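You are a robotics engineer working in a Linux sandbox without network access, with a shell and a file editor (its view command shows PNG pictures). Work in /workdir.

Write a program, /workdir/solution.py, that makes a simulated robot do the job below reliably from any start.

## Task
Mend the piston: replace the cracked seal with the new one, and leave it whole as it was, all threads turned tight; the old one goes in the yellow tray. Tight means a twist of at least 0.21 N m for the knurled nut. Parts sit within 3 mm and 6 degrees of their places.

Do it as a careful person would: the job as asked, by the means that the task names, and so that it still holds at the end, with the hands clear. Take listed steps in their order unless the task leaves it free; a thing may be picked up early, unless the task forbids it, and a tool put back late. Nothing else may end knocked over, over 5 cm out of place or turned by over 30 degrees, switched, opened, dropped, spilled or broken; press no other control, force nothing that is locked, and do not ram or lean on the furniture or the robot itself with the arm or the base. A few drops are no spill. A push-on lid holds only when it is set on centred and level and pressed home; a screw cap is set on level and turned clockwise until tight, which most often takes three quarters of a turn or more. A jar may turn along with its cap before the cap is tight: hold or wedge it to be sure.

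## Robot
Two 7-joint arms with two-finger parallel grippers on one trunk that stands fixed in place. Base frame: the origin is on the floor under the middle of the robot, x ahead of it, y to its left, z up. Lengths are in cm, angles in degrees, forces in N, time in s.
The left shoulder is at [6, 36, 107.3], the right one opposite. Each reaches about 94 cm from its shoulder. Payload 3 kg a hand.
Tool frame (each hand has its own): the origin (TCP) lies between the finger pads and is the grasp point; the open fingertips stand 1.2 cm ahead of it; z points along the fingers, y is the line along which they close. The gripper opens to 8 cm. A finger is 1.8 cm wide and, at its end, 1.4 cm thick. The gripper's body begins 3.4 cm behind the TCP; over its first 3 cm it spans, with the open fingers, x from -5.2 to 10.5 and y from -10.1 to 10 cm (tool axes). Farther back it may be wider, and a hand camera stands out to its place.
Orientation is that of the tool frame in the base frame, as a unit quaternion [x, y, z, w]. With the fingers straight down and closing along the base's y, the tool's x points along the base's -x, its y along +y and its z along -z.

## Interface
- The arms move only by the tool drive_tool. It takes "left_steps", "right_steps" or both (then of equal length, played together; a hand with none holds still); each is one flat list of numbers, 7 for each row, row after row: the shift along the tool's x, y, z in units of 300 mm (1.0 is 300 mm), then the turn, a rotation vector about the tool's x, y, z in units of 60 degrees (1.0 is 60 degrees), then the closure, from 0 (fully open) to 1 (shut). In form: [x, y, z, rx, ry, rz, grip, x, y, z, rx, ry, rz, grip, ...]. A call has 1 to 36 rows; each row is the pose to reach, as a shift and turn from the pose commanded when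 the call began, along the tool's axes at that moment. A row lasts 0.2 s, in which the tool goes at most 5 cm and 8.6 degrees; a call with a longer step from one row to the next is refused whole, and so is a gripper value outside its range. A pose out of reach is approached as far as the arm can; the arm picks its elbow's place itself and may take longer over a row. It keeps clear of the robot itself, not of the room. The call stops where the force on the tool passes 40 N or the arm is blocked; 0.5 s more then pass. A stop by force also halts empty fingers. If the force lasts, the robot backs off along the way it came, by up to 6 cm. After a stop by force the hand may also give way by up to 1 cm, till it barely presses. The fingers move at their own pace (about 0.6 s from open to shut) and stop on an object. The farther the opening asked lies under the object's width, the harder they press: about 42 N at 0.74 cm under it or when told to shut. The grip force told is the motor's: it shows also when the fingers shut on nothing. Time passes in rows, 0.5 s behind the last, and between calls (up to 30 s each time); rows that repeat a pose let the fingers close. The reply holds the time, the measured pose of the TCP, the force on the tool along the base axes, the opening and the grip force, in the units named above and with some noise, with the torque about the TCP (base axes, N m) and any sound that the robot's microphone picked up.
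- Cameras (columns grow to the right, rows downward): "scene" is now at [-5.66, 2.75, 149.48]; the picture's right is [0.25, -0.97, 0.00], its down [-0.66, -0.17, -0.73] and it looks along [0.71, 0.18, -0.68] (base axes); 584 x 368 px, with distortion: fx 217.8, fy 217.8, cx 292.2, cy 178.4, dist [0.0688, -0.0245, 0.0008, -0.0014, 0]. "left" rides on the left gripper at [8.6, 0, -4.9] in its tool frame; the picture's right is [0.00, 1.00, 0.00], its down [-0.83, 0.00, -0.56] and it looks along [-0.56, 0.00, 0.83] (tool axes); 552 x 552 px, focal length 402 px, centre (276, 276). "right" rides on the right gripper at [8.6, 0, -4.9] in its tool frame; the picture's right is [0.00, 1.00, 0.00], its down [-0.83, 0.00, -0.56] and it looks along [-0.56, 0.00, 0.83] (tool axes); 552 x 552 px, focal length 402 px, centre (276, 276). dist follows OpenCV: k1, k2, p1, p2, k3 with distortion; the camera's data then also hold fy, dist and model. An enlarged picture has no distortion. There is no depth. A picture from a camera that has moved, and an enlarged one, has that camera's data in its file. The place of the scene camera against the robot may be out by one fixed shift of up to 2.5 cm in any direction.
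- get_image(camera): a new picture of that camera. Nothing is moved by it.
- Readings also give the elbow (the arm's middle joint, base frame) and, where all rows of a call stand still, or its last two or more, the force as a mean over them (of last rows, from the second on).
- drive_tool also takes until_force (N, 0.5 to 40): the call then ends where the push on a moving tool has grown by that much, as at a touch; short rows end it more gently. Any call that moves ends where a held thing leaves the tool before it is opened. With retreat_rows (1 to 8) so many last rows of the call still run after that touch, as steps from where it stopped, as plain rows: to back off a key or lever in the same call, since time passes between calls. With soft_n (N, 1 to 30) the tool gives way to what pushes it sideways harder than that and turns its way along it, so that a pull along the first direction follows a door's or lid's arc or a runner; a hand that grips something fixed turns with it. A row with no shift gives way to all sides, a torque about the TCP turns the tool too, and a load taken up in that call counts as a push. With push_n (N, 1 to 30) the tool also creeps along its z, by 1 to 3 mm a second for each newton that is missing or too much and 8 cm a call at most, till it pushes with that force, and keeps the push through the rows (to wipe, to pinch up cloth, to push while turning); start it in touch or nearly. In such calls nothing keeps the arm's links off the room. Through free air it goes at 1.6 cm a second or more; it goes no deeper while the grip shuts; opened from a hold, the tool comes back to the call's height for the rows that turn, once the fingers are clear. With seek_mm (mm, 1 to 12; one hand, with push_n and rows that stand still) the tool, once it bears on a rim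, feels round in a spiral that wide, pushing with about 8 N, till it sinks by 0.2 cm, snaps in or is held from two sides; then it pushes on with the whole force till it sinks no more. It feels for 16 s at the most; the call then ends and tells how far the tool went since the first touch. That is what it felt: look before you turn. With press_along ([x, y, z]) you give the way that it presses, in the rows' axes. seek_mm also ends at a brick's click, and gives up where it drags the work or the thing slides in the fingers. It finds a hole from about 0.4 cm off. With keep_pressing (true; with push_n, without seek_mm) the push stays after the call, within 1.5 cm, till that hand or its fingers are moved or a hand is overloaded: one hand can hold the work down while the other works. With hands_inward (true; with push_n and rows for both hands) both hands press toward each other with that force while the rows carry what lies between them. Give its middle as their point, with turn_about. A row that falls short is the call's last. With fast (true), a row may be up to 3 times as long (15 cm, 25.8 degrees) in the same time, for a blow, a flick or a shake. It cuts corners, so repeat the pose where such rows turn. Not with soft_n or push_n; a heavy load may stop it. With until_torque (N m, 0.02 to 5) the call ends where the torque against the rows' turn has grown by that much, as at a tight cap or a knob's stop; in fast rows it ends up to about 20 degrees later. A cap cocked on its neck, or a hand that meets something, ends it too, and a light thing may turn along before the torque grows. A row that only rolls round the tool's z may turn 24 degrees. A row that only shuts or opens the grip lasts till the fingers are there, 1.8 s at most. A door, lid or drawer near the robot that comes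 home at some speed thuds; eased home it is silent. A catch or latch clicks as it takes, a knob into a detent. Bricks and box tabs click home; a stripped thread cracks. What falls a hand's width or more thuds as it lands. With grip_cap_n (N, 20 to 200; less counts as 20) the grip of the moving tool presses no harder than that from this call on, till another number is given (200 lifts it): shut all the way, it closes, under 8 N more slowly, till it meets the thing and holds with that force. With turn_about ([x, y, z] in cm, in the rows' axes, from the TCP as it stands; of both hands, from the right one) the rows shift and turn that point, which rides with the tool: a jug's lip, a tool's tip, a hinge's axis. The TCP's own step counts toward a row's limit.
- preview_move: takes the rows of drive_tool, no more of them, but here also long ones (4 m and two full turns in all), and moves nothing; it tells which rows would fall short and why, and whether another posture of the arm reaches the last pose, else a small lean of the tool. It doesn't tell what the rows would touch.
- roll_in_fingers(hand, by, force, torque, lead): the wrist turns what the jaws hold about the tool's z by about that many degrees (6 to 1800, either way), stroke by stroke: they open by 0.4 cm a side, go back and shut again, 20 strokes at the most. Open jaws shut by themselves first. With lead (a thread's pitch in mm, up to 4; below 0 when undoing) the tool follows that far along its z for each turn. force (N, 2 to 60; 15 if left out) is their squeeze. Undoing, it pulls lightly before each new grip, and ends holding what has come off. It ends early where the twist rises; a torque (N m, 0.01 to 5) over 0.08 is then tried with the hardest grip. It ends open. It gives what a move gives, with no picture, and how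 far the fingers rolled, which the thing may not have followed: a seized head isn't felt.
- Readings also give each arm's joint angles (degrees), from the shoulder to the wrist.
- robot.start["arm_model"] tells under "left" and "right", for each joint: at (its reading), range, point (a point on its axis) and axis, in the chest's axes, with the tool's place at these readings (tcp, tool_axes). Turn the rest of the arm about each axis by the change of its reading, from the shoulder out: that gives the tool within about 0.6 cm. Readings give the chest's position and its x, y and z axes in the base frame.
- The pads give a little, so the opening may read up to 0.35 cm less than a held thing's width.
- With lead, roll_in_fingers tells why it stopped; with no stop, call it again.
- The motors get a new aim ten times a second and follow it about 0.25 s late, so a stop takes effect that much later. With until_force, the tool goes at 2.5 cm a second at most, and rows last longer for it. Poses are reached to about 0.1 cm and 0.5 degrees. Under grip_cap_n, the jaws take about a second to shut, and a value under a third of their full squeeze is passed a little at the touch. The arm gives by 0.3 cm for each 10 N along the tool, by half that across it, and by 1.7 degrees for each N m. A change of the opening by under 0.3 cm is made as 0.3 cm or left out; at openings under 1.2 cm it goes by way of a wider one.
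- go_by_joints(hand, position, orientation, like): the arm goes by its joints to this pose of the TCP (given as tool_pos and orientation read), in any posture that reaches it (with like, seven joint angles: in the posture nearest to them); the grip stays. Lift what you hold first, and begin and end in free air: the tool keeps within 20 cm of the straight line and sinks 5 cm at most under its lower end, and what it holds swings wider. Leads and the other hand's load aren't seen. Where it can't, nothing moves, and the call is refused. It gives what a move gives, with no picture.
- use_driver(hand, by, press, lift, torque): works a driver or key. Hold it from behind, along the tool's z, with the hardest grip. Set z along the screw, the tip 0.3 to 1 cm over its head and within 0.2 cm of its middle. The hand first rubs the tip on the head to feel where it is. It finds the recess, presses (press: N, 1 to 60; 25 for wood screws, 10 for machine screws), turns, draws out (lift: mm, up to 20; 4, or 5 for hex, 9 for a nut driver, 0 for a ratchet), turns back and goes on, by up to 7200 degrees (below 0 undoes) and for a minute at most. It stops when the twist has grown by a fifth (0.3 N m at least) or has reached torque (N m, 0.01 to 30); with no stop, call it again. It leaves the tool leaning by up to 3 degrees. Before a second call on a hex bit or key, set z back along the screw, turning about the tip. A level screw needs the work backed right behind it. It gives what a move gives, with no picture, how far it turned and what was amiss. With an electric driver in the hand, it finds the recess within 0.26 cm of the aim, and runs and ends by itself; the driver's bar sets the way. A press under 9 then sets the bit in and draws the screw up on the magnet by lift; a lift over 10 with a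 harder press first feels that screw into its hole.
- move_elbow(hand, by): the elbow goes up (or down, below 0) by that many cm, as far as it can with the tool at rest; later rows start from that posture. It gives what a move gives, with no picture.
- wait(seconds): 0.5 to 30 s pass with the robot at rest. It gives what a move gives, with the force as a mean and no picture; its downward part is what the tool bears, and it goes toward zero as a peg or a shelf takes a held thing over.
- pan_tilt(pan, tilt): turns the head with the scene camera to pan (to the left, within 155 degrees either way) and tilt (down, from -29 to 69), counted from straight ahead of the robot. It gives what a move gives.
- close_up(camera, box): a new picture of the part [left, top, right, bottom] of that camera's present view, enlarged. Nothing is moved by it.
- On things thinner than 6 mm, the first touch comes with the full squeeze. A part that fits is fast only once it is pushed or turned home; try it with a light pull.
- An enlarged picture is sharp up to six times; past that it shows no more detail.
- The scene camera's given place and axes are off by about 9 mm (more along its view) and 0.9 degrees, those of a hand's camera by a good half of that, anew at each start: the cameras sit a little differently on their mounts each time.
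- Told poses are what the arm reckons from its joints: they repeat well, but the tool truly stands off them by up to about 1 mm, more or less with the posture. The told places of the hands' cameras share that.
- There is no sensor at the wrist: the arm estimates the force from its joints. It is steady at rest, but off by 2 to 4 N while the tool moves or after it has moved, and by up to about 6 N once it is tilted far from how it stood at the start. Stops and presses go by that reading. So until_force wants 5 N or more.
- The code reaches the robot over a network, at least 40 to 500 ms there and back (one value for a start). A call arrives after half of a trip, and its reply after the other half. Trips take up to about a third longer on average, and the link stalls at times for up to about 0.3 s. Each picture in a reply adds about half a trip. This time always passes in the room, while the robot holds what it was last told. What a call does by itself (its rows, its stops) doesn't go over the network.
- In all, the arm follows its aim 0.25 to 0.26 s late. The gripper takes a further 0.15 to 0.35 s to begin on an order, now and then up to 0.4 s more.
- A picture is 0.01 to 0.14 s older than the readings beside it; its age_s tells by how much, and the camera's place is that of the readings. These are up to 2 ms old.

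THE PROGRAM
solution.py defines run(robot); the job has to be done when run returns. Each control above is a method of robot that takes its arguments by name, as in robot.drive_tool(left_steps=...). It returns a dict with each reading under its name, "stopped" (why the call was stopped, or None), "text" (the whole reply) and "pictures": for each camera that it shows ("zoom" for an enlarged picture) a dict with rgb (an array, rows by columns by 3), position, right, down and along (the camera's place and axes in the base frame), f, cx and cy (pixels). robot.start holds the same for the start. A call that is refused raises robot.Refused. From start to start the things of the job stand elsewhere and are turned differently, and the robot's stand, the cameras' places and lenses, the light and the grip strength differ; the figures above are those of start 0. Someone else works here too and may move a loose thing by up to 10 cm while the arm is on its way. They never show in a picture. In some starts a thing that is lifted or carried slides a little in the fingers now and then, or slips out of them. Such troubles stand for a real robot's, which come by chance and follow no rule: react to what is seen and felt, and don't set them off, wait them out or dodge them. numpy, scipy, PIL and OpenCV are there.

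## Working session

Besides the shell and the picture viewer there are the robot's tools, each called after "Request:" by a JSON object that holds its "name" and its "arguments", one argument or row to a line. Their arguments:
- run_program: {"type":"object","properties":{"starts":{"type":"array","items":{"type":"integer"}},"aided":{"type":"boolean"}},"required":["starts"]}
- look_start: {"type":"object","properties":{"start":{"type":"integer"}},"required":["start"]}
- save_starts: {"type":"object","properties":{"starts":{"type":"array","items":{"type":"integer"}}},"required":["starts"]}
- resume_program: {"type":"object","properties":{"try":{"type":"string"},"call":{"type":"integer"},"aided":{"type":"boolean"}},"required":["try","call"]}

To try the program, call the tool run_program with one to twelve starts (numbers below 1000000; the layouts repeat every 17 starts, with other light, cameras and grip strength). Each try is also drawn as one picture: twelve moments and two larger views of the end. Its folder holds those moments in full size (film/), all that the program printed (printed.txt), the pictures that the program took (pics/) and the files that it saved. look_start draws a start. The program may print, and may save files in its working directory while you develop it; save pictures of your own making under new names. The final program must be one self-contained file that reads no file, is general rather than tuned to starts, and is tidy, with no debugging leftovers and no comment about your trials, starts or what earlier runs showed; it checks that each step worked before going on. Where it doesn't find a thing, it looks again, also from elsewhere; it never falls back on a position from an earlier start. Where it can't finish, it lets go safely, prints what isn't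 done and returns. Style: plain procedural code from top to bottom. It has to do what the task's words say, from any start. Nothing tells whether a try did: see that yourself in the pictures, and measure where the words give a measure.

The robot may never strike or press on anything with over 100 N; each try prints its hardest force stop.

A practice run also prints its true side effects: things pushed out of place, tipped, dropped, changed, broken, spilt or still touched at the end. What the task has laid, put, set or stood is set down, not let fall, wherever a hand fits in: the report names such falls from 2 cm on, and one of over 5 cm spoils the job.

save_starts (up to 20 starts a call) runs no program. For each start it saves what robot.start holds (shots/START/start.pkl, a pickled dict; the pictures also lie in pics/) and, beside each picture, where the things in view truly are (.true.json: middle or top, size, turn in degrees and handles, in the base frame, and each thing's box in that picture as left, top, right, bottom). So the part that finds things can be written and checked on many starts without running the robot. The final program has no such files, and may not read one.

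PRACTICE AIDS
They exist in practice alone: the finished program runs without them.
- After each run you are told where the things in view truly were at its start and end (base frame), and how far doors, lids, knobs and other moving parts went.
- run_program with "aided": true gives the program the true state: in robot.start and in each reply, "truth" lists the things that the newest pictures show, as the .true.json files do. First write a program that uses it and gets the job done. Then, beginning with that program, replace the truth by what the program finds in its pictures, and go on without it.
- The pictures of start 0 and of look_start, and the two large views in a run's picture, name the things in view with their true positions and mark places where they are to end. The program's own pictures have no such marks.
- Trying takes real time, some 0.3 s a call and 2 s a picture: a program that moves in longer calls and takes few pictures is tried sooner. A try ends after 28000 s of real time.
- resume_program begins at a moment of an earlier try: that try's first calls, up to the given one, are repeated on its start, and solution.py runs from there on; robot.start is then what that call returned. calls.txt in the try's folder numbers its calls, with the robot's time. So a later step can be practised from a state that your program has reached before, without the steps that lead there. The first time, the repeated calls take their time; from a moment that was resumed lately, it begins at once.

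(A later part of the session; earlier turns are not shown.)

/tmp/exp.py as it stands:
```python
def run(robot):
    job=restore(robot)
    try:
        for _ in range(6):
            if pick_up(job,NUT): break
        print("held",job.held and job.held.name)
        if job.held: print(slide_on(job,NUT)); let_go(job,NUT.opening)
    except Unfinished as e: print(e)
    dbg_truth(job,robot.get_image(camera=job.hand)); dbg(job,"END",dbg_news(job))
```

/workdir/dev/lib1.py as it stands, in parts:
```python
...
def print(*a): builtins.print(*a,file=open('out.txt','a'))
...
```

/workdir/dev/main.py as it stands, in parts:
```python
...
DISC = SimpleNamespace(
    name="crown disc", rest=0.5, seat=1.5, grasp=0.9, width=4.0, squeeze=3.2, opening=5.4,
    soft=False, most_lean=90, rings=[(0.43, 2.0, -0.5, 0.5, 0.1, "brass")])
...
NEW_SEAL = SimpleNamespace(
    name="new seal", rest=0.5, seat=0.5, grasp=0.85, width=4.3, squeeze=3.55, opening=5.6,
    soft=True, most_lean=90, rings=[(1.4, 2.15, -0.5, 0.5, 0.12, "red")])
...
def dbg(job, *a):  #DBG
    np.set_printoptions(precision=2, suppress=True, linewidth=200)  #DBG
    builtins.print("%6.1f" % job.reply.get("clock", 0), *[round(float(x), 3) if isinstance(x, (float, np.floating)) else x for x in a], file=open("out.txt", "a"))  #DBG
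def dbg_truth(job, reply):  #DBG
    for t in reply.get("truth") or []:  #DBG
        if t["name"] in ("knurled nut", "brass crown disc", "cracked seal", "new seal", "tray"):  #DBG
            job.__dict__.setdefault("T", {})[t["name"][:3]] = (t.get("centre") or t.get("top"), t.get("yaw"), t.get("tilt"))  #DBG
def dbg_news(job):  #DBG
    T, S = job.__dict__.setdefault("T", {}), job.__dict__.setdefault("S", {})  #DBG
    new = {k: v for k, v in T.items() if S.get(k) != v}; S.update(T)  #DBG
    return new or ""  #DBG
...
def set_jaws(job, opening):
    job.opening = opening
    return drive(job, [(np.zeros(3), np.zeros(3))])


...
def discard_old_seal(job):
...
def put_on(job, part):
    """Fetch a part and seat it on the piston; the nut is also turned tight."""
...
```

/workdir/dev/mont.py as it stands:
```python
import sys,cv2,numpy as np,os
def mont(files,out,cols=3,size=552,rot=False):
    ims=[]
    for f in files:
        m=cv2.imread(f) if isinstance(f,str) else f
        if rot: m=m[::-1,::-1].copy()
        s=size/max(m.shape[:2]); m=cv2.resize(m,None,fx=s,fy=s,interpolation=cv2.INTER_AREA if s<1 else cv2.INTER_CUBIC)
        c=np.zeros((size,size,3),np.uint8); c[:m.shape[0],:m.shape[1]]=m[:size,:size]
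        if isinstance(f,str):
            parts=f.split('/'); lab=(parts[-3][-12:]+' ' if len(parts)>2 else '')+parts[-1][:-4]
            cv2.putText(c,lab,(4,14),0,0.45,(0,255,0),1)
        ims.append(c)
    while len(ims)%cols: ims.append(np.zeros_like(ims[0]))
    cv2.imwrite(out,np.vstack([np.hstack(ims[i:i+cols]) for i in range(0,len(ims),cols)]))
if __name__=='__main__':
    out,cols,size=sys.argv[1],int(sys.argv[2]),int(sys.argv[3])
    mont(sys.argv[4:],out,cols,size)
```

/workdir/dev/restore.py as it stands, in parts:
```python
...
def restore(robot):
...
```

```bash
cd /workdir && awk '$2>232 && $2<246' runs/022_start118/calls.txt | cut -c1-100; grep -A8 "DROP old seal" runs/022_start118/out.txt | cut -c1-200; awk '$2>240 && $2<250' runs/022_start119/calls.txt | cut -c1-100
```

```text
166 233.9 s drive_tool
167 235.5 s drive_tool
168 238.0 s drive_tool
169 238.1 s get_image
170 239.1 s drive_tool
171 240.4 s wait
172 241.6 s wait
173 242.6 s drive_tool
174 243.8 s drive_tool
 238.0 DROP old seal from [-0.03 -0.03  6.61] to [0.63 0.02 8.75] -4.0 tilt 22
 239.1 drawn off old seal [68.36 30.7  88.15] 3.61 0.0 {'cra': ([68.9, 30.7, 82.7], -4.0, 22)}
 241.6 NOT HELD old seal 3.61 0.0
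 256.1 survey [68.27 30.68 81.55] 2178 495 
 256.1 tray [78.27 14.68 74.35] 45 0.92 
 258.8   fit 16 old seal [68.99 30.7  82.15] off [0.71 0.02 0.1 ] lean 1.871 q 0.29 
 262.2   fit 17 old seal [68.88 30.7  81.55] off [ 0.6   0.02 -0.5 ] lean 1.675 q 0.308 
 262.2 find old seal [66.27 29.93 73.95] 0.202 
 278.4 squared -29.3 [3.5, 20.3, 1.5, 108.8, -0.5, 50.9, 0.0] [-0.   -0.02  0.01]
146 240.1 s drive_tool
147 242.0 s drive_tool
148 244.8 s drive_tool
149 245.2 s get_image
150 246.6 s drive_tool
151 248.2 s wait
152 249.7 s wait
```

```bash
cd /workdir && cat > /tmp/exp2.py <<'EOF'
def run(robot):
    job=restore(robot)
    try:
        set_jaws(job,5.6)
        discard_old_seal(job); print("old ok")
        put_on(job,NEW_SEAL); print("new ok")
        put_on(job,DISC); print("disc ok")
    except Unfinished as e: print(e)
    dbg_truth(job,robot.get_image(camera=job.hand)); dbg(job,"END",dbg_news(job))
EOF
python dev/restore.py 022_start118 /tmp/exp2.py
```

```text
(no output)
```

Request:
{"name": "resume_program", "arguments": {
  "try": "022_start118",
  "call": 172,
  "aided": true
}}

```text
start 118: the program ran to its end; ended at 419 s after 110 calls; force stops 0; side effects: none; picture: runs/030_start118/film.png
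truly, at the start (base frame, cm): new seal middle [63.2, 21.4, 74.5], turned -81.0 degrees; brass crown disc middle [68.2, 30.7, 83.1], turned -45.0 degrees; knurled nut middle [68.2, 30.7, 84.4], turned -45.0 degrees; cracked seal middle [68.2, 30.7, 82.1], turned -45.0 degrees; tray top [78.1, 14.6, 74.4], turned -47.0 degrees; walnut tamper grip middle [46.0, 44.5, 75.8], turned -45.0 degrees; brass pommel middle [43.0, 38.7, 74.9], turned -45.0 degrees; blue levelling collar middle [52.2, 49.3, 74.5], turned -45.0 degrees; tamping disc middle [58.1, 55.7, 77.7], turned -45.0 degrees; yellow tray middle [78.1, 14.6, 75.1], turned -47.0 degrees
truly, at the end (base frame, cm): new seal middle [68.3, 30.7, 82.1], turned -80.0 degrees; brass crown disc middle [68.3, 30.7, 83.1], turned -161.0 degrees; knurled nut middle [57.7, 29.2, 74.8], turned -102.0 degrees; cracked seal middle [78.4, 14.4, 74.9], turned -20.0 degrees; tray top [78.1, 14.6, 74.4], turned -47.0 degrees; yellow tray middle [78.1, 14.6, 75.1], turned -47.0 degrees; leaflet middle [89.5, 41.4, 87.3], turned -40.0 degrees; door middle [40.4, -47.5, 99.9], turned to 0.0 degrees (shut 0.0, open 100.0); blue levelling collar middle [52.2, 49.3, 74.5], turned -45.0 degrees; walnut tamper grip middle [46.0, 44.5, 75.8], turned -45.0 degrees; brass pommel middle [43.0, 38.7, 74.9], turned -45.0 degrees; tamping disc middle [58.1, 55.7, 77.7], turned -45.0 degrees
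truly, parts that move: door turns from 0 (shut) to 100 (open) degrees: 0 at the start, 0 to 0 on the way, 0 at the end
old ok
new ok
disc ok
```

```bash
cd /workdir && cat runs/030_start118/out.txt | cut -c1-230 | head -70;  python dev/mont.py /tmp/m.png 5 380 runs/030_start118/fit*.jpg
```

```text
 257.6 survey [68.27 30.68 81.55] 2212 506 {'new': ([63.2, 21.4, 74.5], -81.0, 0), 'bra': ([63.4, 35.0, 75.0], 176.0, 163), 'knu': ([57.7, 29.2, 74.8], -102.0, 0), 'cra': ([68.9, 30.7, 82.7], -4.0, 22), 'tra': ([78.1, 14.6, 74.4],
 257.6 tray [78.27 14.68 74.35] 45 0.922 
 260.1   fit 1 old seal [68.78 30.66 82.85] off [ 0.51 -0.02  0.3 ] lean 21.943 q 0.483 
 260.1 tray plan [78.27 14.68 74.35] 45 room 1.798 (-12, 0)
 271.0 gripped old seal [68.83 30.68 83.07] 4.3 43.8 {'cra': ([68.9, 30.7, 82.8], -6.0, 23)}
 272.8     @ [68.42 30.59 86.22] F [-1.2, -1.1, 0.4] Tz -0.14 w 3.4 4.4 ['stopped in row 7 (left hand): the held thing left the tool'] {'cra': ([68.5, 30.6, 85.8], -6.0, 22)}
 274.4 drawn off old seal [68.27 30.69 88.19] 3.43 4.4 {'cra': ([68.3, 30.7, 87.7], -6.0, 23)}
 274.4 tray plan [78.27 14.68 74.35] 45 room 1.798 (-12, 0)
 277.8 tray seen [78.27 14.43 74.35] 45 0.933 {'cra': ([78.3, 14.6, 87.7], -17.0, 23)}
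 287.4     @ [78.36 14.41 75.57] F [-2.8, -0.2, 1.4] Tz 0.05 w 3.43 4.2 ['stopped in row 9 (left hand): the force on the tool changed by as much as was asked'] {'cra': ([78.4, 14.4, 75.1], -20.0, 7)}
 287.4 set down old seal [78.36 14.41 75.57] -0.27 
 290.7 in tray [78.27 14.43 74.35] 0.881 [78.52 14.43 74.85] 0.626 -4.573 {'cra': ([78.4, 14.4, 74.9], -20.0, 0)}
 290.7 find new seal [63.27 21.43 74.45] 0.76 
 290.7 plan new seal [63.27 21.43 74.45] [0. 0. 1.] room 1.784 (51, 0)
 298.1   fit 2 new seal [63.19 21.33 74.64] off [-0.08 -0.1   0.19] lean 0.222 q 0.552 
 304.5   fit 3 new seal [63.2  21.32 74.44] off [ 0.   -0.01 -0.2 ] lean 0.248 q 0.574 
 311.6 gripped new seal [63.2  21.33 75.31] 3.59 3.1 {'new': ([63.2, 21.3, 74.5], -80.0, 0)}
 320.8   fit 4 new seal [68.31 30.71 84.03] off [-0.   -0.03 -0.06] lean 0.193 q 0.607 {'new': ([68.3, 30.7, 84.2], -80.0, 0)}
 325.3 slid new seal [68.29 30.72 82.91] -0.069 {'new': ([68.3, 30.7, 82.1], -80.0, 0)}
 329.2   fit 5 new seal [68.32 30.71 82.1 ] off [ 0.05  0.03 -0.45] lean 0.187 q 0.544 
 329.2 find crown disc [63.77 35.43 74.45] 0.374 
 329.2 plan crown disc [63.77 35.43 74.45] [0. 0. 1.] room 0.14 (-46, 17)
 336.0   fit 6 crown disc [63.46 35.03 75.25] off [-0.31 -0.4   0.8 ] lean 16.924 q 0.659 
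 345.9   fit 7 crown disc [63.45 35.02 75.02] off [-0.01 -0.01 -0.23] lean 17.139 q 0.742 
 345.9 plan crown disc [63.45 35.02 75.02] [-0.27  0.12  0.96] room 1.323 (-36, 32)
 364.1 gripped crown disc [63.41 34.99 75.63] 3.89 44.3 
 366.2 spot 21 (np.float64(1.93), array([51.77, 30.68, 73.95]), -12, np.float64(2.18))
 375.6 free True tilt 15.215 for 15.215
 385.3     @ [51.94 30.48 75.39] F [-1.1, -0.1, 2.2] Tz -0.1 w 3.91 44.7 ['stopped in row 7 (left hand): the force on the tool changed by as much as was asked'] {'bra': ([51.7, 30.6, 74.8], -162.0, 175)}
 385.3 set down crown disc [51.94 30.48 75.39] 0.09 
 390.0   fit 8 crown disc [51.71 30.58 74.69] off [-0.06 -0.1   0.24] lean 0.062 q 0.651 {'bra': ([51.7, 30.6, 74.5], -161.0, 180)}
 390.0 plan crown disc [51.71 30.58 74.69] [0. 0. 1.] room 3.124 (-2, 0)
 391.5   fit 9 crown disc [51.74 30.57 74.73] off [ 0.02 -0.01  0.04] lean 0.037 q 0.666 
 397.8   fit 10 crown disc [51.72 30.57 74.46] off [-0.02 -0.   -0.27] lean 0.063 q 0.701 
 404.4 gripped crown disc [51.67 30.56 75.37] 4.03 37.4 
 409.7   fit 11 crown disc [68.26 30.71 87.1 ] off [-0.04  0.   -0.04] lean 0.123 q 0.7 {'bra': ([68.3, 30.7, 87.2], -161.0, 180)}
 414.9     @ [68.27 30.67 83.96] F [-2.0, 0.3, 2.1] Tz 0.23 w 4.03 36.7 ['stopped in row 8 (left hand): the force on the tool changed by as much as was asked'] {'bra': ([68.3, 30.7, 83.1], -161.0, 180)}
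 414.9 slid crown disc [68.27 30.67 83.96] -0.04 
 418.2   fit 12 crown disc [68.31 30.68 83.09] off [ 0.04 -0.   -0.46] lean 0.147 q 0.673 
 418.2 END 
```

View /tmp/m.png

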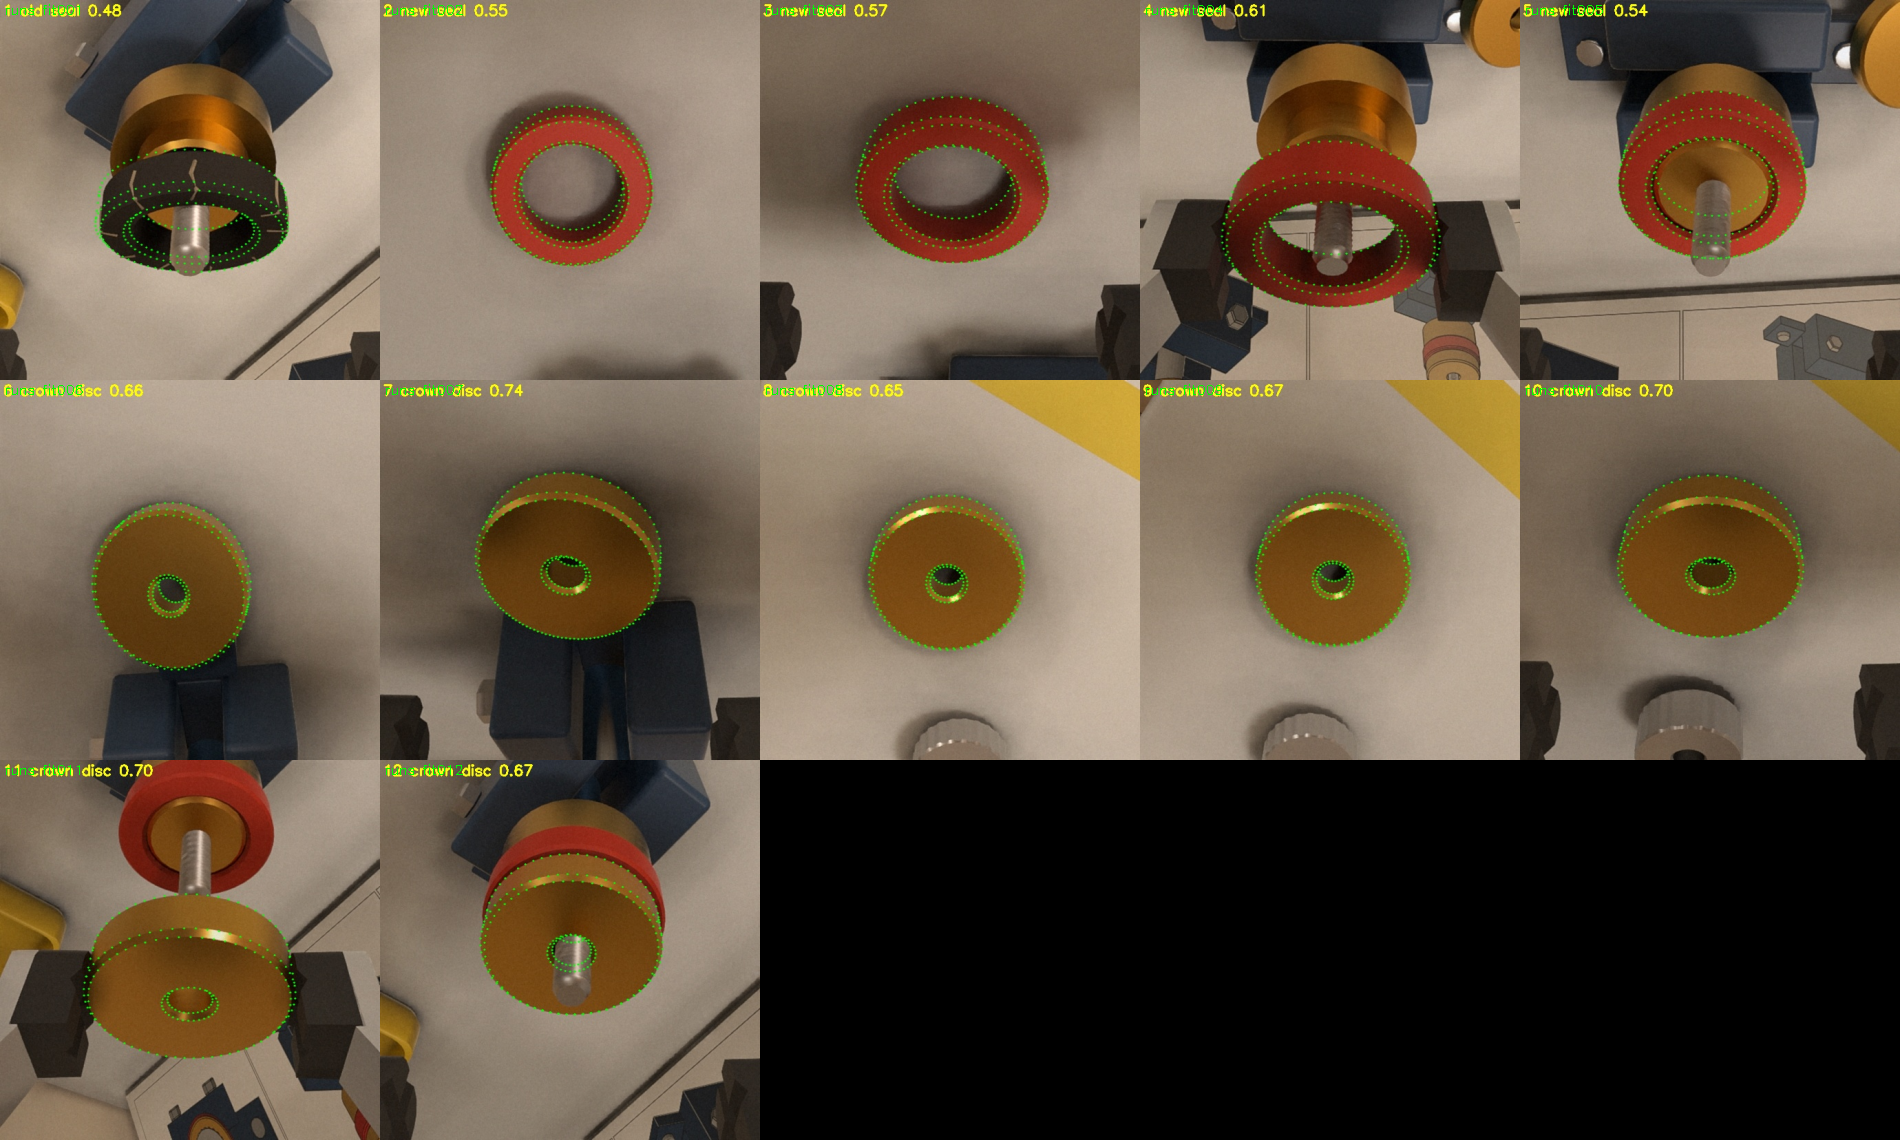

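```bash
cd /workdir && cp dev/main.py dev/main_031.py && cat dev/main.py dev/drops.py > solution.py
```

```text
(no output)
```

Request:
{"name": "run_program", "arguments": {
  "starts": [129,130,131,132,133,134,135,136,137,138],
  "aided": true
}}

```text
start 129: the program ran to its end; ended at 510 s after 309 calls; force stops 0; side effects: none; picture: runs/031_start129/film.png
truly, at the start (base frame, cm): new seal middle [59.0, -19.4, 74.5], turned 169.0 degrees; brass crown disc middle [70.0, -21.5, 83.1], turned -90.0 degrees; knurled nut middle [70.0, -21.5, 84.4], turned -90.0 degrees; cracked seal middle [70.0, -21.5, 82.1], turned -90.0 degrees; tray top [72.5, -32.3, 74.4], turned -87.0 degrees; brass pommel middle [57.8, 2.0, 74.9], turned -90.0 degrees; walnut tamper grip middle [64.0, 4.0, 75.8], turned -90.0 degrees; blue levelling collar middle [71.8, 3.0, 74.5], turned -90.0 degrees; yellow tray middle [72.5, -32.3, 75.1], turned -87.0 degrees
truly, at the end (base frame, cm): new seal middle [70.0, -21.5, 82.1], turned 169.0 degrees; brass crown disc middle [66.6, -1.5, 76.0], turned 10.0 degrees; knurled nut middle [60.9, -27.5, 74.8], turned -131.0 degrees; cracked seal middle [72.5, -32.1, 74.9], turned -7.0 degrees; tray top [72.7, -32.3, 74.4], turned -87.0 degrees; brass pommel middle [57.8, 2.0, 74.9], turned -90.0 degrees; walnut tamper grip middle [64.0, 4.0, 75.8], turned -90.0 degrees; blue levelling collar middle [71.8, 3.0, 74.5], turned -90.0 degrees; tamping disc middle [80.5, 3.3, 77.7], turned -90.0 degrees
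Stopped: the crown disc was not found within reach. Not done: refit the crown disc; refit and tighten the nut.

start 130: the program ran to its end; ended at 618 s after 406 calls; force stops 0; side effects: none; picture: runs/031_start130/film.png
truly, at the start (base frame, cm): new seal middle [68.7, -5.0, 74.5], turned -156.0 degrees; brass crown disc middle [70.0, -21.5, 83.1], turned -90.0 degrees; knurled nut middle [70.0, -21.5, 84.4], turned -90.0 degrees; cracked seal middle [70.0, -21.5, 82.1], turned -90.0 degrees; tray top [60.7, -33.4, 74.4], turned -84.0 degrees; brass pommel middle [57.8, 2.0, 74.9], turned -90.0 degrees; walnut tamper grip middle [64.0, 4.0, 75.8], turned -90.0 degrees; yellow tray middle [60.7, -33.4, 75.1], turned -84.0 degrees; blue levelling collar middle [71.8, 3.0, 74.5], turned -90.0 degrees
truly, at the end (base frame, cm): new seal middle [70.0, -21.5, 82.1], turned -157.0 degrees; brass crown disc middle [70.1, -21.5, 83.1], turned -150.0 degrees; knurled nut middle [70.0, -21.5, 84.4], turned -109.0 degrees; cracked seal middle [60.7, -33.5, 74.9], turned -91.0 degrees; tray top [60.7, -33.4, 74.4], turned -84.0 degrees; yellow tray middle [60.7, -33.4, 75.1], turned -84.0 degrees; leaflet middle [90.4, -25.9, 87.3], turned -108.0 degrees; brass pommel middle [57.8, 2.0, 74.9], turned -90.0 degrees; walnut tamper grip middle [64.0, 4.0, 75.8], turned -90.0 degrees; blue levelling collar middle [71.8, 3.0, 74.5], turned -90.0 degrees; tamping disc middle [80.5, 3.3, 77.7], turned -90.0 degrees
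Done: the piston has its new seal and is tight; the old seal is in the tray.

start 131: the program ran to its end; ended at 1140 s after 643 calls; force stops 0; side effects: none; picture: runs/031_start131/film.png
truly, at the start (base frame, cm): new seal middle [64.0, 20.6, 74.5], turned -50.0 degrees; brass crown disc middle [68.2, 30.8, 83.1], turned -45.0 degrees; knurled nut middle [68.2, 30.8, 84.4], turned -45.0 degrees; cracked seal middle [68.2, 30.8, 82.1], turned -45.0 degrees; tray top [81.0, 16.0, 74.4], turned -45.0 degrees; walnut tamper grip middle [46.0, 44.5, 75.8], turned -45.0 degrees; brass pommel middle [43.0, 38.7, 74.9], turned -45.0 degrees; blue levelling collar middle [52.2, 49.4, 74.5], turned -45.0 degrees; tamping disc middle [58.1, 55.7, 77.7], turned -45.0 degrees
truly, at the end (base frame, cm): new seal middle [68.3, 30.8, 82.1], turned -53.0 degrees; brass crown disc middle [68.2, 30.7, 83.1], turned -30.0 degrees; knurled nut middle [68.2, 30.8, 84.4], turned 178.0 degrees; cracked seal middle [81.3, 15.9, 74.9], turned -65.0 degrees; tray top [81.0, 16.0, 74.4], turned -45.0 degrees; door middle [40.4, -47.5, 99.9], turned to 0.0 degrees (shut 0.0, open 100.0); walnut tamper grip middle [46.0, 44.5, 75.8], turned -45.0 degrees; brass pommel middle [43.0, 38.7, 74.9], turned -45.0 degrees; blue levelling collar middle [52.2, 49.4, 74.5], turned -45.0 degrees; tamping disc middle [58.1, 55.7, 77.7], turned -45.0 degrees; yellow tray middle [81.0, 16.0, 75.1], turned -45.0 degrees; leaflet middle [85.9, 52.2, 87.3], turned -41.0 degrees
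truly, parts that move: door turns from 0 (shut) to 100 (open) degrees: 0 at the start, 0 to 0 on the way, 0 at the end
Done: the piston has its new seal and is tight; the old seal is in the tray.

start 132: the program ran to its end; ended at 508 s after 292 calls; force stops 0; side effects: none; picture: runs/031_start132/film.png
truly, at the start (base frame, cm): new seal middle [77.1, 33.1, 74.5], turned 149.0 degrees; brass crown disc middle [75.3, 23.7, 83.1], turned -45.0 degrees; knurled nut middle [75.3, 23.7, 84.4], turned -45.0 degrees; cracked seal middle [75.3, 23.7, 82.1], turned -45.0 degrees; tray top [78.1, 9.1, 74.4], turned -44.0 degrees; walnut tamper grip middle [53.0, 37.5, 75.8], turned -45.0 degrees; blue levelling collar middle [59.3, 42.3, 74.5], turned -45.0 degrees; brass pommel middle [50.1, 31.7, 74.9], turned -45.0 degrees; red towel middle [37.5, 63.4, 76.2], its own corners [[34.0, 59.0, 74.3], [45.9, 56.8, 75.3], [45.7, 61.9, 74.3], [27.9, 70.1, 74.3]], 22% lying open; tamping disc middle [65.2, 48.6, 77.7], turned -45.0 degrees; door middle [47.5, -54.6, 99.9], turned to 0.0 degrees (shut 0.0, open 100.0); yellow tray middle [78.1, 9.1, 75.1], turned -44.0 degrees
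truly, at the end (base frame, cm): new seal middle [75.3, 23.7, 82.1], turned 149.0 degrees; brass crown disc middle [71.4, 20.5, 74.5], turned -124.0 degrees; knurled nut middle [67.7, 16.1, 74.8], turned -46.0 degrees; cracked seal middle [78.4, 8.8, 74.9], turned -45.0 degrees; tray top [78.1, 8.9, 74.4], turned -44.0 degrees; door middle [47.5, -54.6, 99.9], turned to 0.0 degrees (shut 0.0, open 100.0); walnut tamper grip middle [53.0, 37.5, 75.8], turned -45.0 degrees; brass pommel middle [50.1, 31.7, 74.9], turned -45.0 degrees; blue levelling collar middle [59.3, 42.3, 74.5], turned -45.0 degrees; tamping disc middle [65.2, 48.6, 77.7], turned -45.0 degrees; yellow tray middle [78.1, 8.9, 75.1], turned -44.0 degrees; leaflet middle [93.7, 37.1, 87.3], turned -45.0 degrees
truly, parts that move: door turns from 0 (shut) to 100 (open) degrees: 0 at the start, 0 to 0 on the way, 0 at the end
Stopped: the crown disc was not found within reach. Not done: refit the crown disc; refit and tighten the nut.

start 133: the program ran to its end; ended at 702 s after 460 calls; force stops 0; side effects: tp grip was pushed out of place; picture: runs/031_start133/film.png
truly, at the start (base frame, cm): new seal middle [66.1, 22.7, 74.5], turned 161.0 degrees; brass crown disc middle [75.3, 23.7, 83.1], turned -45.0 degrees; knurled nut middle [75.3, 23.7, 84.4], turned -45.0 degrees; cracked seal middle [75.3, 23.7, 82.1], turned -45.0 degrees; tray top [84.1, 14.2, 74.4], turned 31.0 degrees; walnut tamper grip middle [53.0, 37.5, 75.8], turned -45.0 degrees; brass pommel middle [50.1, 31.7, 74.9], turned -45.0 degrees; blue levelling collar middle [59.3, 42.3, 74.5], turned -45.0 degrees; tamping disc middle [65.2, 48.6, 77.7], turned -45.0 degrees; red towel middle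 [37.5, 63.4, 76.2], its own corners [[34.0, 59.0, 74.3], [45.9, 56.8, 75.3], [45.7, 62.0, 74.3], [27.9, 70.1, 74.3]], 22% lying open; yellow tray middle [84.1, 14.2, 75.1], turned 31.0 degrees
truly, at the end (base frame, cm): new seal middle [75.3, 23.7, 82.1], turned 163.0 degrees; brass crown disc middle [75.3, 23.6, 83.1], turned -102.0 degrees; knurled nut middle [75.3, 23.7, 84.4], turned -63.0 degrees; cracked seal middle [82.9, 15.9, 74.9], turned -118.0 degrees; tray top [84.2, 14.2, 74.4], turned 31.0 degrees; brass pommel middle [50.1, 31.7, 74.9], turned -45.0 degrees; door middle [47.5, -54.6, 99.9], turned to 0.0 degrees (shut 0.0, open 100.0); walnut tamper grip middle [50.6, 40.0, 75.8], turned -82.0 degrees; blue levelling collar middle [59.3, 42.3, 74.5], turned -45.0 degrees; tamping disc middle [65.2, 48.6, 77.7], turned -45.0 degrees; yellow tray middle [84.2, 14.2, 75.1], turned 31.0 degrees; leaflet middle [96.7, 37.9, 87.3], turned -32.0 degrees
truly, parts that move: door turns from 0 (shut) to 100 (open) degrees: 0 at the start, 0 to 0 on the way, 0 at the end
Done: the piston has its new seal and is tight; the old seal is in the tray.

start 134: the program ran to its end; ended at 703 s after 444 calls; force stops 0; side effects: none; picture: runs/031_start134/film.png
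truly, at the start (base frame, cm): new seal middle [68.0, 20.1, 74.5], turned 132.0 degrees; brass crown disc middle [75.3, 23.7, 83.1], turned -45.0 degrees; knurled nut middle [75.3, 23.7, 84.4], turned -45.0 degrees; cracked seal middle [75.3, 23.7, 82.1], turned -45.0 degrees; tray top [84.0, 6.2, 74.4], turned -60.0 degrees; walnut tamper grip middle [53.0, 37.5, 75.8], turned -45.0 degrees; blue levelling collar middle [59.3, 42.3, 74.5], turned -45.0 degrees; brass pommel middle [50.1, 31.7, 74.9], turned -45.0 degrees; tamping disc middle [65.2, 48.6, 77.7], turned -45.0 degrees; red towel middle [37.5, 63.4, 76.2], its own corners [[34.0, 59.0, 74.3], [45.9, 56.8, 75.3], [45.7, 61.9, 74.3], [27.9, 70.1, 74.3]], 22% lying open; door middle [47.5, -54.6, 99.9], turned to 0.0 degrees (shut 0.0, open 100.0); yellow tray middle [84.0, 6.2, 75.1], turned -60.0 degrees
truly, at the end (base frame, cm): new seal middle [75.3, 23.7, 82.1], turned 125.0 degrees; brass crown disc middle [75.3, 23.7, 83.1], turned 55.0 degrees; knurled nut middle [75.3, 23.7, 84.4], turned -56.0 degrees; cracked seal middle [84.4, 6.2, 74.9], turned -56.0 degrees; tray top [84.0, 6.2, 74.4], turned -59.0 degrees; walnut tamper grip middle [53.0, 37.5, 75.8], turned -45.0 degrees; brass pommel middle [50.1, 31.7, 74.9], turned -45.0 degrees; door middle [47.5, -54.6, 99.9], turned to 0.0 degrees (shut 0.0, open 100.0); blue levelling collar middle [59.3, 42.3, 74.5], turned -45.0 degrees; tamping disc middle [65.2, 48.6, 77.7], turned -45.0 degrees; yellow tray middle [84.0, 6.2, 75.1], turned -59.0 degrees; leaflet middle [100.0, 39.2, 87.3], turned -34.0 degrees
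truly, parts that move: door turns from 0 (shut) to 100 (open) degrees: 0 at the start, 0 to 0 on the way, 0 at the end
Done: the piston has its new seal and is tight; the old seal is in the tray.

start 135: the program ran to its end; ended at 707 s after 460 calls; force stops 0; side effects: none; picture: runs/031_start135/film.png
truly, at the start (base frame, cm): new seal middle [63.2, 21.4, 74.5], turned -81.0 degrees; brass crown disc middle [68.2, 30.8, 83.1], turned -45.0 degrees; knurled nut middle [68.2, 30.8, 84.4], turned -45.0 degrees; cracked seal middle [68.2, 30.8, 82.1], turned -45.0 degrees; tray top [78.1, 14.6, 74.4], turned -47.0 degrees; walnut tamper grip middle [46.0, 44.5, 75.8], turned -45.0 degrees; brass pommel middle [43.0, 38.7, 74.9], turned -45.0 degrees; blue levelling collar middle [52.2, 49.4, 74.5], turned -45.0 degrees; tamping disc middle [58.1, 55.7, 77.7], turned -45.0 degrees
truly, at the end (base frame, cm): new seal middle [68.2, 30.8, 82.1], turned -10.0 degrees; brass crown disc middle [68.2, 30.8, 83.1], turned -43.0 degrees; knurled nut middle [68.2, 30.8, 84.4], turned -110.0 degrees; cracked seal middle [78.3, 14.5, 74.9], turned -32.0 degrees; tray top [78.1, 14.6, 74.4], turned -47.0 degrees; door middle [40.4, -47.5, 99.9], turned to 0.0 degrees (shut 0.0, open 100.0); walnut tamper grip middle [46.0, 44.5, 75.8], turned -45.0 degrees; brass pommel middle [43.0, 38.7, 74.9], turned -45.0 degrees; blue levelling collar middle [52.2, 49.4, 74.5], turned -45.0 degrees; tamping disc middle [58.1, 55.7, 77.7], turned -45.0 degrees; yellow tray middle [78.1, 14.6, 75.1], turned -47.0 degrees; leaflet middle [89.6, 41.4, 87.3], turned -40.0 degrees
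truly, parts that move: door turns from 0 (shut) to 100 (open) degrees: 0 at the start, 0 to 0 on the way, 0 at the end
Done: the piston has its new seal and is tight; the old seal is in the tray.

start 136: the program ran to its end; ended at 864 s after 510 calls; force stops 0; side effects: none; picture: runs/031_start136/film.png
truly, at the start (base frame, cm): new seal middle [64.6, 20.1, 74.5], turned -66.0 degrees; brass crown disc middle [68.2, 30.7, 83.1], turned -45.0 degrees; knurled nut middle [68.2, 30.7, 84.4], turned -45.0 degrees; cracked seal middle [68.2, 30.7, 82.1], turned -45.0 degrees; tray top [76.7, 15.4, 74.4], turned -37.0 degrees; brass pommel middle [43.0, 38.7, 74.9], turned -45.0 degrees; walnut tamper grip middle [46.0, 44.5, 75.8], turned -45.0 degrees; blue levelling collar middle [52.2, 49.3, 74.5], turned -45.0 degrees; tamping disc middle [58.1, 55.7, 77.7], turned -45.0 degrees; yellow tray middle [76.7, 15.4, 75.1], turned -37.0 degrees
truly, at the end (base frame, cm): new seal middle [68.3, 30.7, 82.1], turned -81.0 degrees; brass crown disc middle [68.2, 30.8, 83.1], turned -106.0 degrees; knurled nut middle [68.2, 30.7, 84.4], turned -71.0 degrees; cracked seal middle [76.8, 15.4, 74.9], turned -44.0 degrees; tray top [76.8, 15.3, 74.4], turned -37.0 degrees; door middle [40.4, -47.5, 99.9], turned to 0.0 degrees (shut 0.0, open 100.0); walnut tamper grip middle [46.0, 44.5, 75.8], turned -45.0 degrees; brass pommel middle [43.0, 38.7, 74.9], turned -45.0 degrees; blue levelling collar middle [52.2, 49.3, 74.5], turned -45.0 degrees; leaflet middle [85.6, 38.5, 87.3], turned -46.0 degrees; tamping disc middle [58.1, 55.7, 77.7], turned -45.0 degrees; yellow tray middle [76.8, 15.3, 75.1], turned -37.0 degrees
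truly, parts that move: door turns from 0 (shut) to 100 (open) degrees: 0 at the start, 0 to 0 on the way, 0 at the end
Done: the piston has its new seal and is tight; the old seal is in the tray.

start 137: the program ran to its end; ended at 814 s after 551 calls; force stops 0; side effects: none; picture: runs/031_start137/film.png
truly, at the start (base frame, cm): new seal middle [69.1, -13.8, 74.5], turned 26.0 degrees; brass crown disc middle [70.0, -26.5, 83.1], turned -90.0 degrees; knurled nut middle [70.0, -26.5, 84.4], turned -90.0 degrees; cracked seal middle [70.0, -26.5, 82.1], turned -90.0 degrees; tray top [76.0, -36.9, 74.4], turned -77.0 degrees; walnut tamper grip middle [64.0, -1.0, 75.8], turned -90.0 degrees; brass pommel middle [57.8, -3.0, 74.9], turned -90.0 degrees; blue levelling collar middle [71.8, -2.0, 74.5], turned -90.0 degrees; tamping disc middle [80.5, -1.7, 77.7], turned -90.0 degrees; red towel middle [71.3, 28.3, 76.2], its own corners [[65.7, 27.7, 74.3], [72.6, 17.7, 75.3], [76.1, 21.5, 74.3], [69.2, 39.8, 74.3]], 22% lying open
truly, at the end (base frame, cm): new seal middle [70.0, -26.5, 82.1], turned 27.0 degrees; brass crown disc middle [70.1, -26.5, 83.1], turned -144.0 degrees; knurled nut middle [70.0, -26.5, 84.4], turned 101.0 degrees; cracked seal middle [76.2, -37.0, 74.9], turned -80.0 degrees; tray top [76.3, -36.8, 74.4], turned -77.0 degrees; yellow tray middle [76.3, -36.8, 75.1], turned -77.0 degrees; brass pommel middle [57.8, -3.0, 74.9], turned -90.0 degrees; walnut tamper grip middle [64.0, -1.0, 75.8], turned -90.0 degrees; blue levelling collar middle [71.8, -2.0, 74.5], turned -90.0 degrees; leaflet middle [96.1, -32.2, 87.3], turned -86.0 degrees; tamping disc middle [80.5, -1.7, 77.7], turned -90.0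 degrees
Done: the piston has its new seal and is tight; the old seal is in the tray.

start 138: the program ran to its end; ended at 843 s after 557 calls; force stops 0; side effects: none; picture: runs/031_start138/film.png
truly, at the start (base frame, cm): new seal middle [66.5, 16.2, 74.5], turned -137.0 degrees; brass crown disc middle [75.3, 23.7, 83.1], turned -45.0 degrees; knurled nut middle [75.3, 23.7, 84.4], turned -45.0 degrees; cracked seal middle [75.3, 23.7, 82.1], turned -45.0 degrees; tray top [67.4, 35.0, 74.4], turned 124.0 degrees; walnut tamper grip middle [53.0, 37.5, 75.8], turned -45.0 degrees; brass pommel middle [50.1, 31.7, 74.9], turned -45.0 degrees; blue levelling collar middle [59.3, 42.3, 74.5], turned -45.0 degrees; tamping disc middle [65.2, 48.6, 77.7], turned -45.0 degrees; yellow tray middle [67.4, 35.0, 75.1], turned 124.0 degrees
truly, at the end (base frame, cm): new seal middle [75.3, 23.7, 82.1], turned -28.0 degrees; brass crown disc middle [75.3, 23.7, 83.1], turned -122.0 degrees; knurled nut middle [75.3, 23.7, 84.4], turned 158.0 degrees; cracked seal middle [67.3, 34.8, 74.9], turned -44.0 degrees; tray top [67.4, 34.9, 74.4], turned 124.0 degrees; yellow tray middle [67.4, 34.9, 75.1], turned 124.0 degrees; walnut tamper grip middle [53.0, 37.5, 75.8], turned -45.0 degrees; brass pommel middle [50.1, 31.7, 74.9], turned -45.0 degrees; door middle [47.5, -54.6, 99.9], turned to 0.0 degrees (shut 0.0, open 100.0); blue levelling collar middle [59.3, 42.3, 74.5], turned -45.0 degrees; tamping disc middle [65.2, 48.6, 77.7], turned -45.0 degrees; leaflet middle [96.1, 40.2, 87.3], turned -39.0 degrees
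truly, parts that move: door turns from 0 (shut) to 100 (open) degrees: 0 at the start, 0 to 0 on the way, 0 at the end
Done: the piston has its new seal and is tight; the old seal is in the tray.
```

```bash
cd /workdir; for s in 129 130 131 132 133 134 135 136 137 138; do echo == $s; grep -h "DROP" runs/031_start$s/out.txt | cut -c1-140; done
```

```text
== 129
 255.3 DROP old seal from [0.02 0.   6.59] to [-0.48 -0.12  8.69] -89.0 tilt 22
 391.6 DROP crown disc from [0.01 0.05 6.55] to [-3.28 19.98  1.99] 10.0 tilt 90
== 130
 410.3 DROP nut from [-8.96  7.5   6.64] to [-8.75  7.43  0.71] -79.0 tilt 0
== 131
 179.4 DROP nut from [-9.17 -1.31  6.65] to [-6.64 -4.1   0.82] -101.0 tilt 180
 341.1 DROP crown disc from [ 0.04 -0.02  6.52] to [-7.74 -1.2   1.12] -40.0 tilt 20
 457.8 DROP crown disc from [-3.    4.47  6.6 ] to [-5.24  7.8   0.52] -30.0 tilt 0
 568.2 DROP nut from [-2.24 -1.36  6.55] to [-4.74 -2.9   0.82] -100.0 tilt 180
 641.7 DROP nut from [-4.7  -2.8   6.58] to [-4.74 -2.9   0.82] -99.0 tilt 180
== 132
 204.1 DROP nut from [-7.5  -7.53  3.81] to [-7.59 -7.57  0.75] -46.0 tilt 0
 396.6 DROP crown disc from [-1.53  0.    6.62] to [-3.89 -3.17  0.45] -124.0 tilt 0
== 133
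 221.3 DROP crown disc from [-3.7   3.76  6.59] to [-25.19  12.56   0.47] -50.0 tilt 0
 267.3 DROP old seal from [0.01 0.   6.64] to [0.11 0.26 8.67] -46.0 tilt 18
 444.4 DROP crown disc from [0.1  0.09 6.58] to [-11.29   9.56   0.47] -102.0 tilt 0
== 134
 222.5 DROP crown disc from [-5.28  1.45  6.6 ] to [-18.38  -3.51   0.48] 58.0 tilt 180
 319.8 DROP new seal from [-7.33 -3.6   6.58] to [-7.48 -3.61  0.48] 130.0 tilt 0
== 135
 186.8 DROP nut from [-10.54  -1.51   4.12] to [-10.47  -1.45   0.79] -84.0 tilt 0
 219.5 DROP crown disc from [-3.75  3.77  6.59] to [ 2.93 10.45  0.49] -43.0 tilt 180
 224.2 DROP crown disc from [-7.45  7.52  6.59] to [ 2.93 10.45  0.49] -43.0 tilt 180
 271.5 DROP old seal from [-0.03  0.02  6.6 ] to [-0.07 -0.35  8.69] -47.0 tilt 19
 364.3 DROP new seal from [-0.01  0.05  6.64] to [-3.67 -5.15  0.49] -11.0 tilt 180
 497.4 DROP nut from [-5.2  -0.65  6.61] to [-8.87 -0.95  0.79] -84.0 tilt 0
== 136
 228.2 DROP crown disc from [-0.03  0.01  4.73] to [ 0.04 -0.06  9.09] -45.0 tilt 0
 255.8 DROP crown disc from [-6.64  0.85  6.63] to [-8.56  2.74  0.49] -106.0 tilt 0
 357.5 DROP new seal from [-0.   -0.04  4.98] to [ 0.44 -0.46  8.69] -84.0 tilt 22
 485.9 DROP nut from [-8.9  -6.08  6.54] to [-8.96 -6.16  0.79] -60.0 tilt 0
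 551.6 DROP nut from [-1.12 -0.79  6.61] to [-7.66 -5.36  0.79] -43.0 tilt 0
 616.7 DROP nut from [-7.57 -5.24  6.6 ] to [-7.56 -5.26  0.79] -43.0 tilt 0
== 137
 159.3 DROP nut from [ 0.   -0.06  6.62] to [ 0.11  0.15 11.14] -71.0 tilt 0
 313.2 DROP old seal from [  6.05 -10.45   6.67] to [ 5.41 -9.45  0.94] -90.0 tilt 0
 616.4 DROP nut from [-9.15  7.31  6.67] to [-8.99  7.45  0.84] 124.0 tilt 0
== 138
 164.9 DROP nut from [0.01 0.01 6.68] to [ 0.04  0.02 11.11] -18.0 tilt 0
 246.4 DROP crown disc from [-10.55   0.03   6.6 ] to [-15.66  -1.18   0.51] -120.0 tilt 180
 338.9 DROP new seal from [0.08 0.03 6.57] to [-10.46  -1.28   0.51] -28.0 tilt 0
 506.4 DROP nut from [  1.28 -10.54   6.64] to [  1.34 -10.48   0.81] 179.0 tilt 0
```

```bash
cd /workdir && grep -n "refit the crown" runs/031_start132/out.txt; awk '/== refit the crown/{f=1} f' runs/031_start132/out.txt | cut -c1-190 | head -40; echo; awk '/== refit the crown/{f=1} f' runs/031_start129/out.txt | cut -c1-190 | head -40
```

```text
91: 365.8 == refit the crown disc
 365.8 == refit the crown disc
 365.8 plan crown disc [64.83 23.65 74.83] [0. 0. 1.] room 2.371 (-2, 0)
 370.9   fit 21 crown disc [64.86 23.66 74.85] off [0.03 0.01 0.03] lean 0.099 q 0.666 
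 378.1   fit 22 crown disc [64.86 23.65 74.59] off [-0.   -0.01 -0.26] lean 0.066 q 0.722 
 389.3 gripped crown disc [64.84 23.61 75.4 ] 3.88 27.9 {'bra': ([64.9, 23.6, 74.5], -47.0, 0)}
 396.6 DROP crown disc from [-1.53  0.    6.62] to [-3.89 -3.17  0.45] -124.0 tilt 0
 401.8 NOT HELD crown disc 3.18 0.2
 404.8 NOT HELD crown disc 3.18 0.1
 407.5   fit 23 crown disc [76.   22.98 82.24] off [ 0.71 -0.68 -1.42] lean 1.806 q 0.139 {'bra': ([71.4, 20.5, 74.5], -124.0, 0)}
 411.9   fit 24 crown disc [76.2  23.46 82.15] off [ 0.91 -0.2  -1.51] lean 1.514 q 0.128 
 431.3 squared -19.9 [9.8, 33.7, 0.4, 87.2, -0.2, 59.0, 0.3] [0.02 0.01 0.02]
 431.3 survey [75.29 23.67 81.65] 2235 527 
 431.3 find crown disc [71.54 20.42 74.55] 0.587 
 431.3 plan crown disc [71.54 20.42 74.55] [0. 0. 1.] room -0.879 (57, 17)
 431.3 changes [[71.53728787437308, 20.66584762667725, 75.05398554391229], [78.28728787437308, 8.915847626677252, 75.05398554391229], [76.78728787437308, 32.66584762667725, 75.05398554391229
 431.3 plan crown disc [71.54 20.67 75.05] [0. 0. 1.] room -0.968 (57, 17)
 431.3 plan crown disc [78.29  8.92 75.05] [0. 0. 1.] room 0.665 (-11, 9)
 437.4   fit 25 crown disc [80.69  6.32 74.08] off [ 2.4  -2.6  -0.98] lean 71.955 q 0.257 
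 437.4 plan crown disc [76.79 32.67 75.05] [0. 0. 1.] room -0.163 (57, 0)
 447.6   fit 26 crown disc [76.76 32.62 75.15] off [-0.02 -0.05  0.09] lean 2.61 q 0.0 
 447.6 plan crown disc [83.29 24.17 75.05] [0. 0. 1.] room -1.201 (-19, 9)
 447.6 plan crown disc [67.54 16.17 75.05] [0. 0. 1.] room 2.077 (32, 0)
 455.7   fit 27 crown disc [68.   18.29 77.01] off [0.46 2.13 1.96] lean 75.051 q 0.202 
 478.3 squared -23.6 [11.7, 33.7, -2.0, 87.2, 1.2, 59.1, -0.6] [-0.02 -0.01  0.03]
 478.3 survey [72.29 33.21 81.65] 2206 608 
 478.3 find crown disc [71.29 20.67 74.55] 0.538 
 478.3 plan crown disc [71.29 20.67 74.55] [0. 0. 1.] room -0.878 (37, 17)
 478.3 changes []
 500.2 survey [78.29 14.13 81.65] 1797 273 
 500.2 find crown disc [71.54 20.42 74.55] 0.688 
 500.2 plan crown disc [71.54 20.42 74.55] [0. 0. 1.] room -0.882 (47, 17)
 500.2 changes []
 507.6 END 

 368.1 == refit the crown disc
 368.1 plan crown disc [ 62.28 -10.91  74.77] [0. 0. 1.] room 2.208 (-29, 0)
 370.4   fit 20 crown disc [ 62.28 -10.84  74.79] off [0.   0.06 0.02] lean 0.251 q 0.698 
 376.9   fit 21 crown disc [ 62.26 -10.83  74.52] off [-0.02  0.02 -0.27] lean 0.022 q 0.698 
 384.2 gripped crown disc [ 62.3  -10.86  75.36] 4.01 34.5 
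 391.6 DROP crown disc from [0.01 0.05 6.55] to [-3.28 19.98  1.99] 10.0 tilt 90
 395.6 NOT HELD crown disc 3.22 0.0
 398.2 NOT HELD crown disc 3.22 0.1
 400.6   fit 22 crown disc [ 68.43 -21.68  83.05] off [-1.46 -0.2  -0.56] lean 2.271 q 0.164 {'bra': ([66.6, -1.5, 76.0], 10.0, 90)}
 404.2   fit 23 crown disc [ 70.68 -21.79  82.21] off [ 0.8  -0.31 -1.4 ] lean 3.121 q 0.143 
 420.7 squared 15.1 [12.4, 25.0, 0.4, 101.5, -0.1, 53.4, 0.2] [-0.02 -0.02 -0.03]
 420.7 survey [ 69.88 -21.48  81.61] 1796 210 
 420.7 find crown disc [58.13  1.77 74.51] 0.382 
 420.7 plan crown disc [58.13  1.77 74.51] [0. 0. 1.] room 1.788 (3, 9)
 426.6   fit 24 crown disc [59.06  2.5  72.33] off [ 0.93  0.73 -2.18] lean 0.826 q 0.323 
 426.6 changes [[72.38162887186206, -32.2302919775736, 75.01329272594428], [58.63162887186206, -19.230291977573597, 75.01329272594428], [76.63162887186206, -25.480291977573597, 75.0132927259
 426.6 plan crown disc [ 72.38 -32.23  75.01] [0. 0. 1.] room 0.735 (-50, 0)
 437.9   fit 25 crown disc [ 71.52 -34.26  76.88] off [-0.86 -2.03  1.86] lean 68.697 q 0.296 
 437.9 plan crown disc [ 58.63 -19.23  75.01] [0. 0. 1.] room 2.553 (-35, 0)
 442.8   fit 26 crown disc [ 58.58 -19.2   75.16] off [-0.05  0.03  0.15] lean 0.434 q 0.0 
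 442.8 plan crown disc [ 76.63 -25.48  75.01] [0. 0. 1.] room 0.424 (146, 9)
 454.6   fit 27 crown disc [ 76.5  -27.81  76.79] off [-0.13 -2.33  1.78] lean 77.576 q 0.291 
 454.6 plan crown disc [65.88 -1.98 75.01] [0. 0. 1.] room -0.686 (27, 0)
 478.2 squared 10.8 [12.5, 25.1, 0.4, 101.1, -0.4, 53.9, 0.4] [-0.03  0.    0.06]
 478.2 survey [ 72.82 -11.92  81.61] 1885 445 
 478.2 find crown disc [57.88  2.02 74.51] 0.279 
 478.2 changes []
 497.2 squared 14.9 [12.7, 25.1, 0.2, 101.2, -0.2, 53.5, 0.1] [0.02 0.04 0.03]
 497.2 survey [ 66.94 -31.04  81.61] 1545 138 
 497.2 find crown disc [58.13  1.77 74.51] 0.344 
 497.2 plan crown disc [58.13  1.77 74.51] [0. 0. 1.] room 1.919 (3, 9)
 503.1   fit 28 crown disc [59.15  2.45 72.18] off [ 1.01  0.68 -2.34] lean 1.993 q 0.335 
 503.1 changes []
 510.3 END 
```

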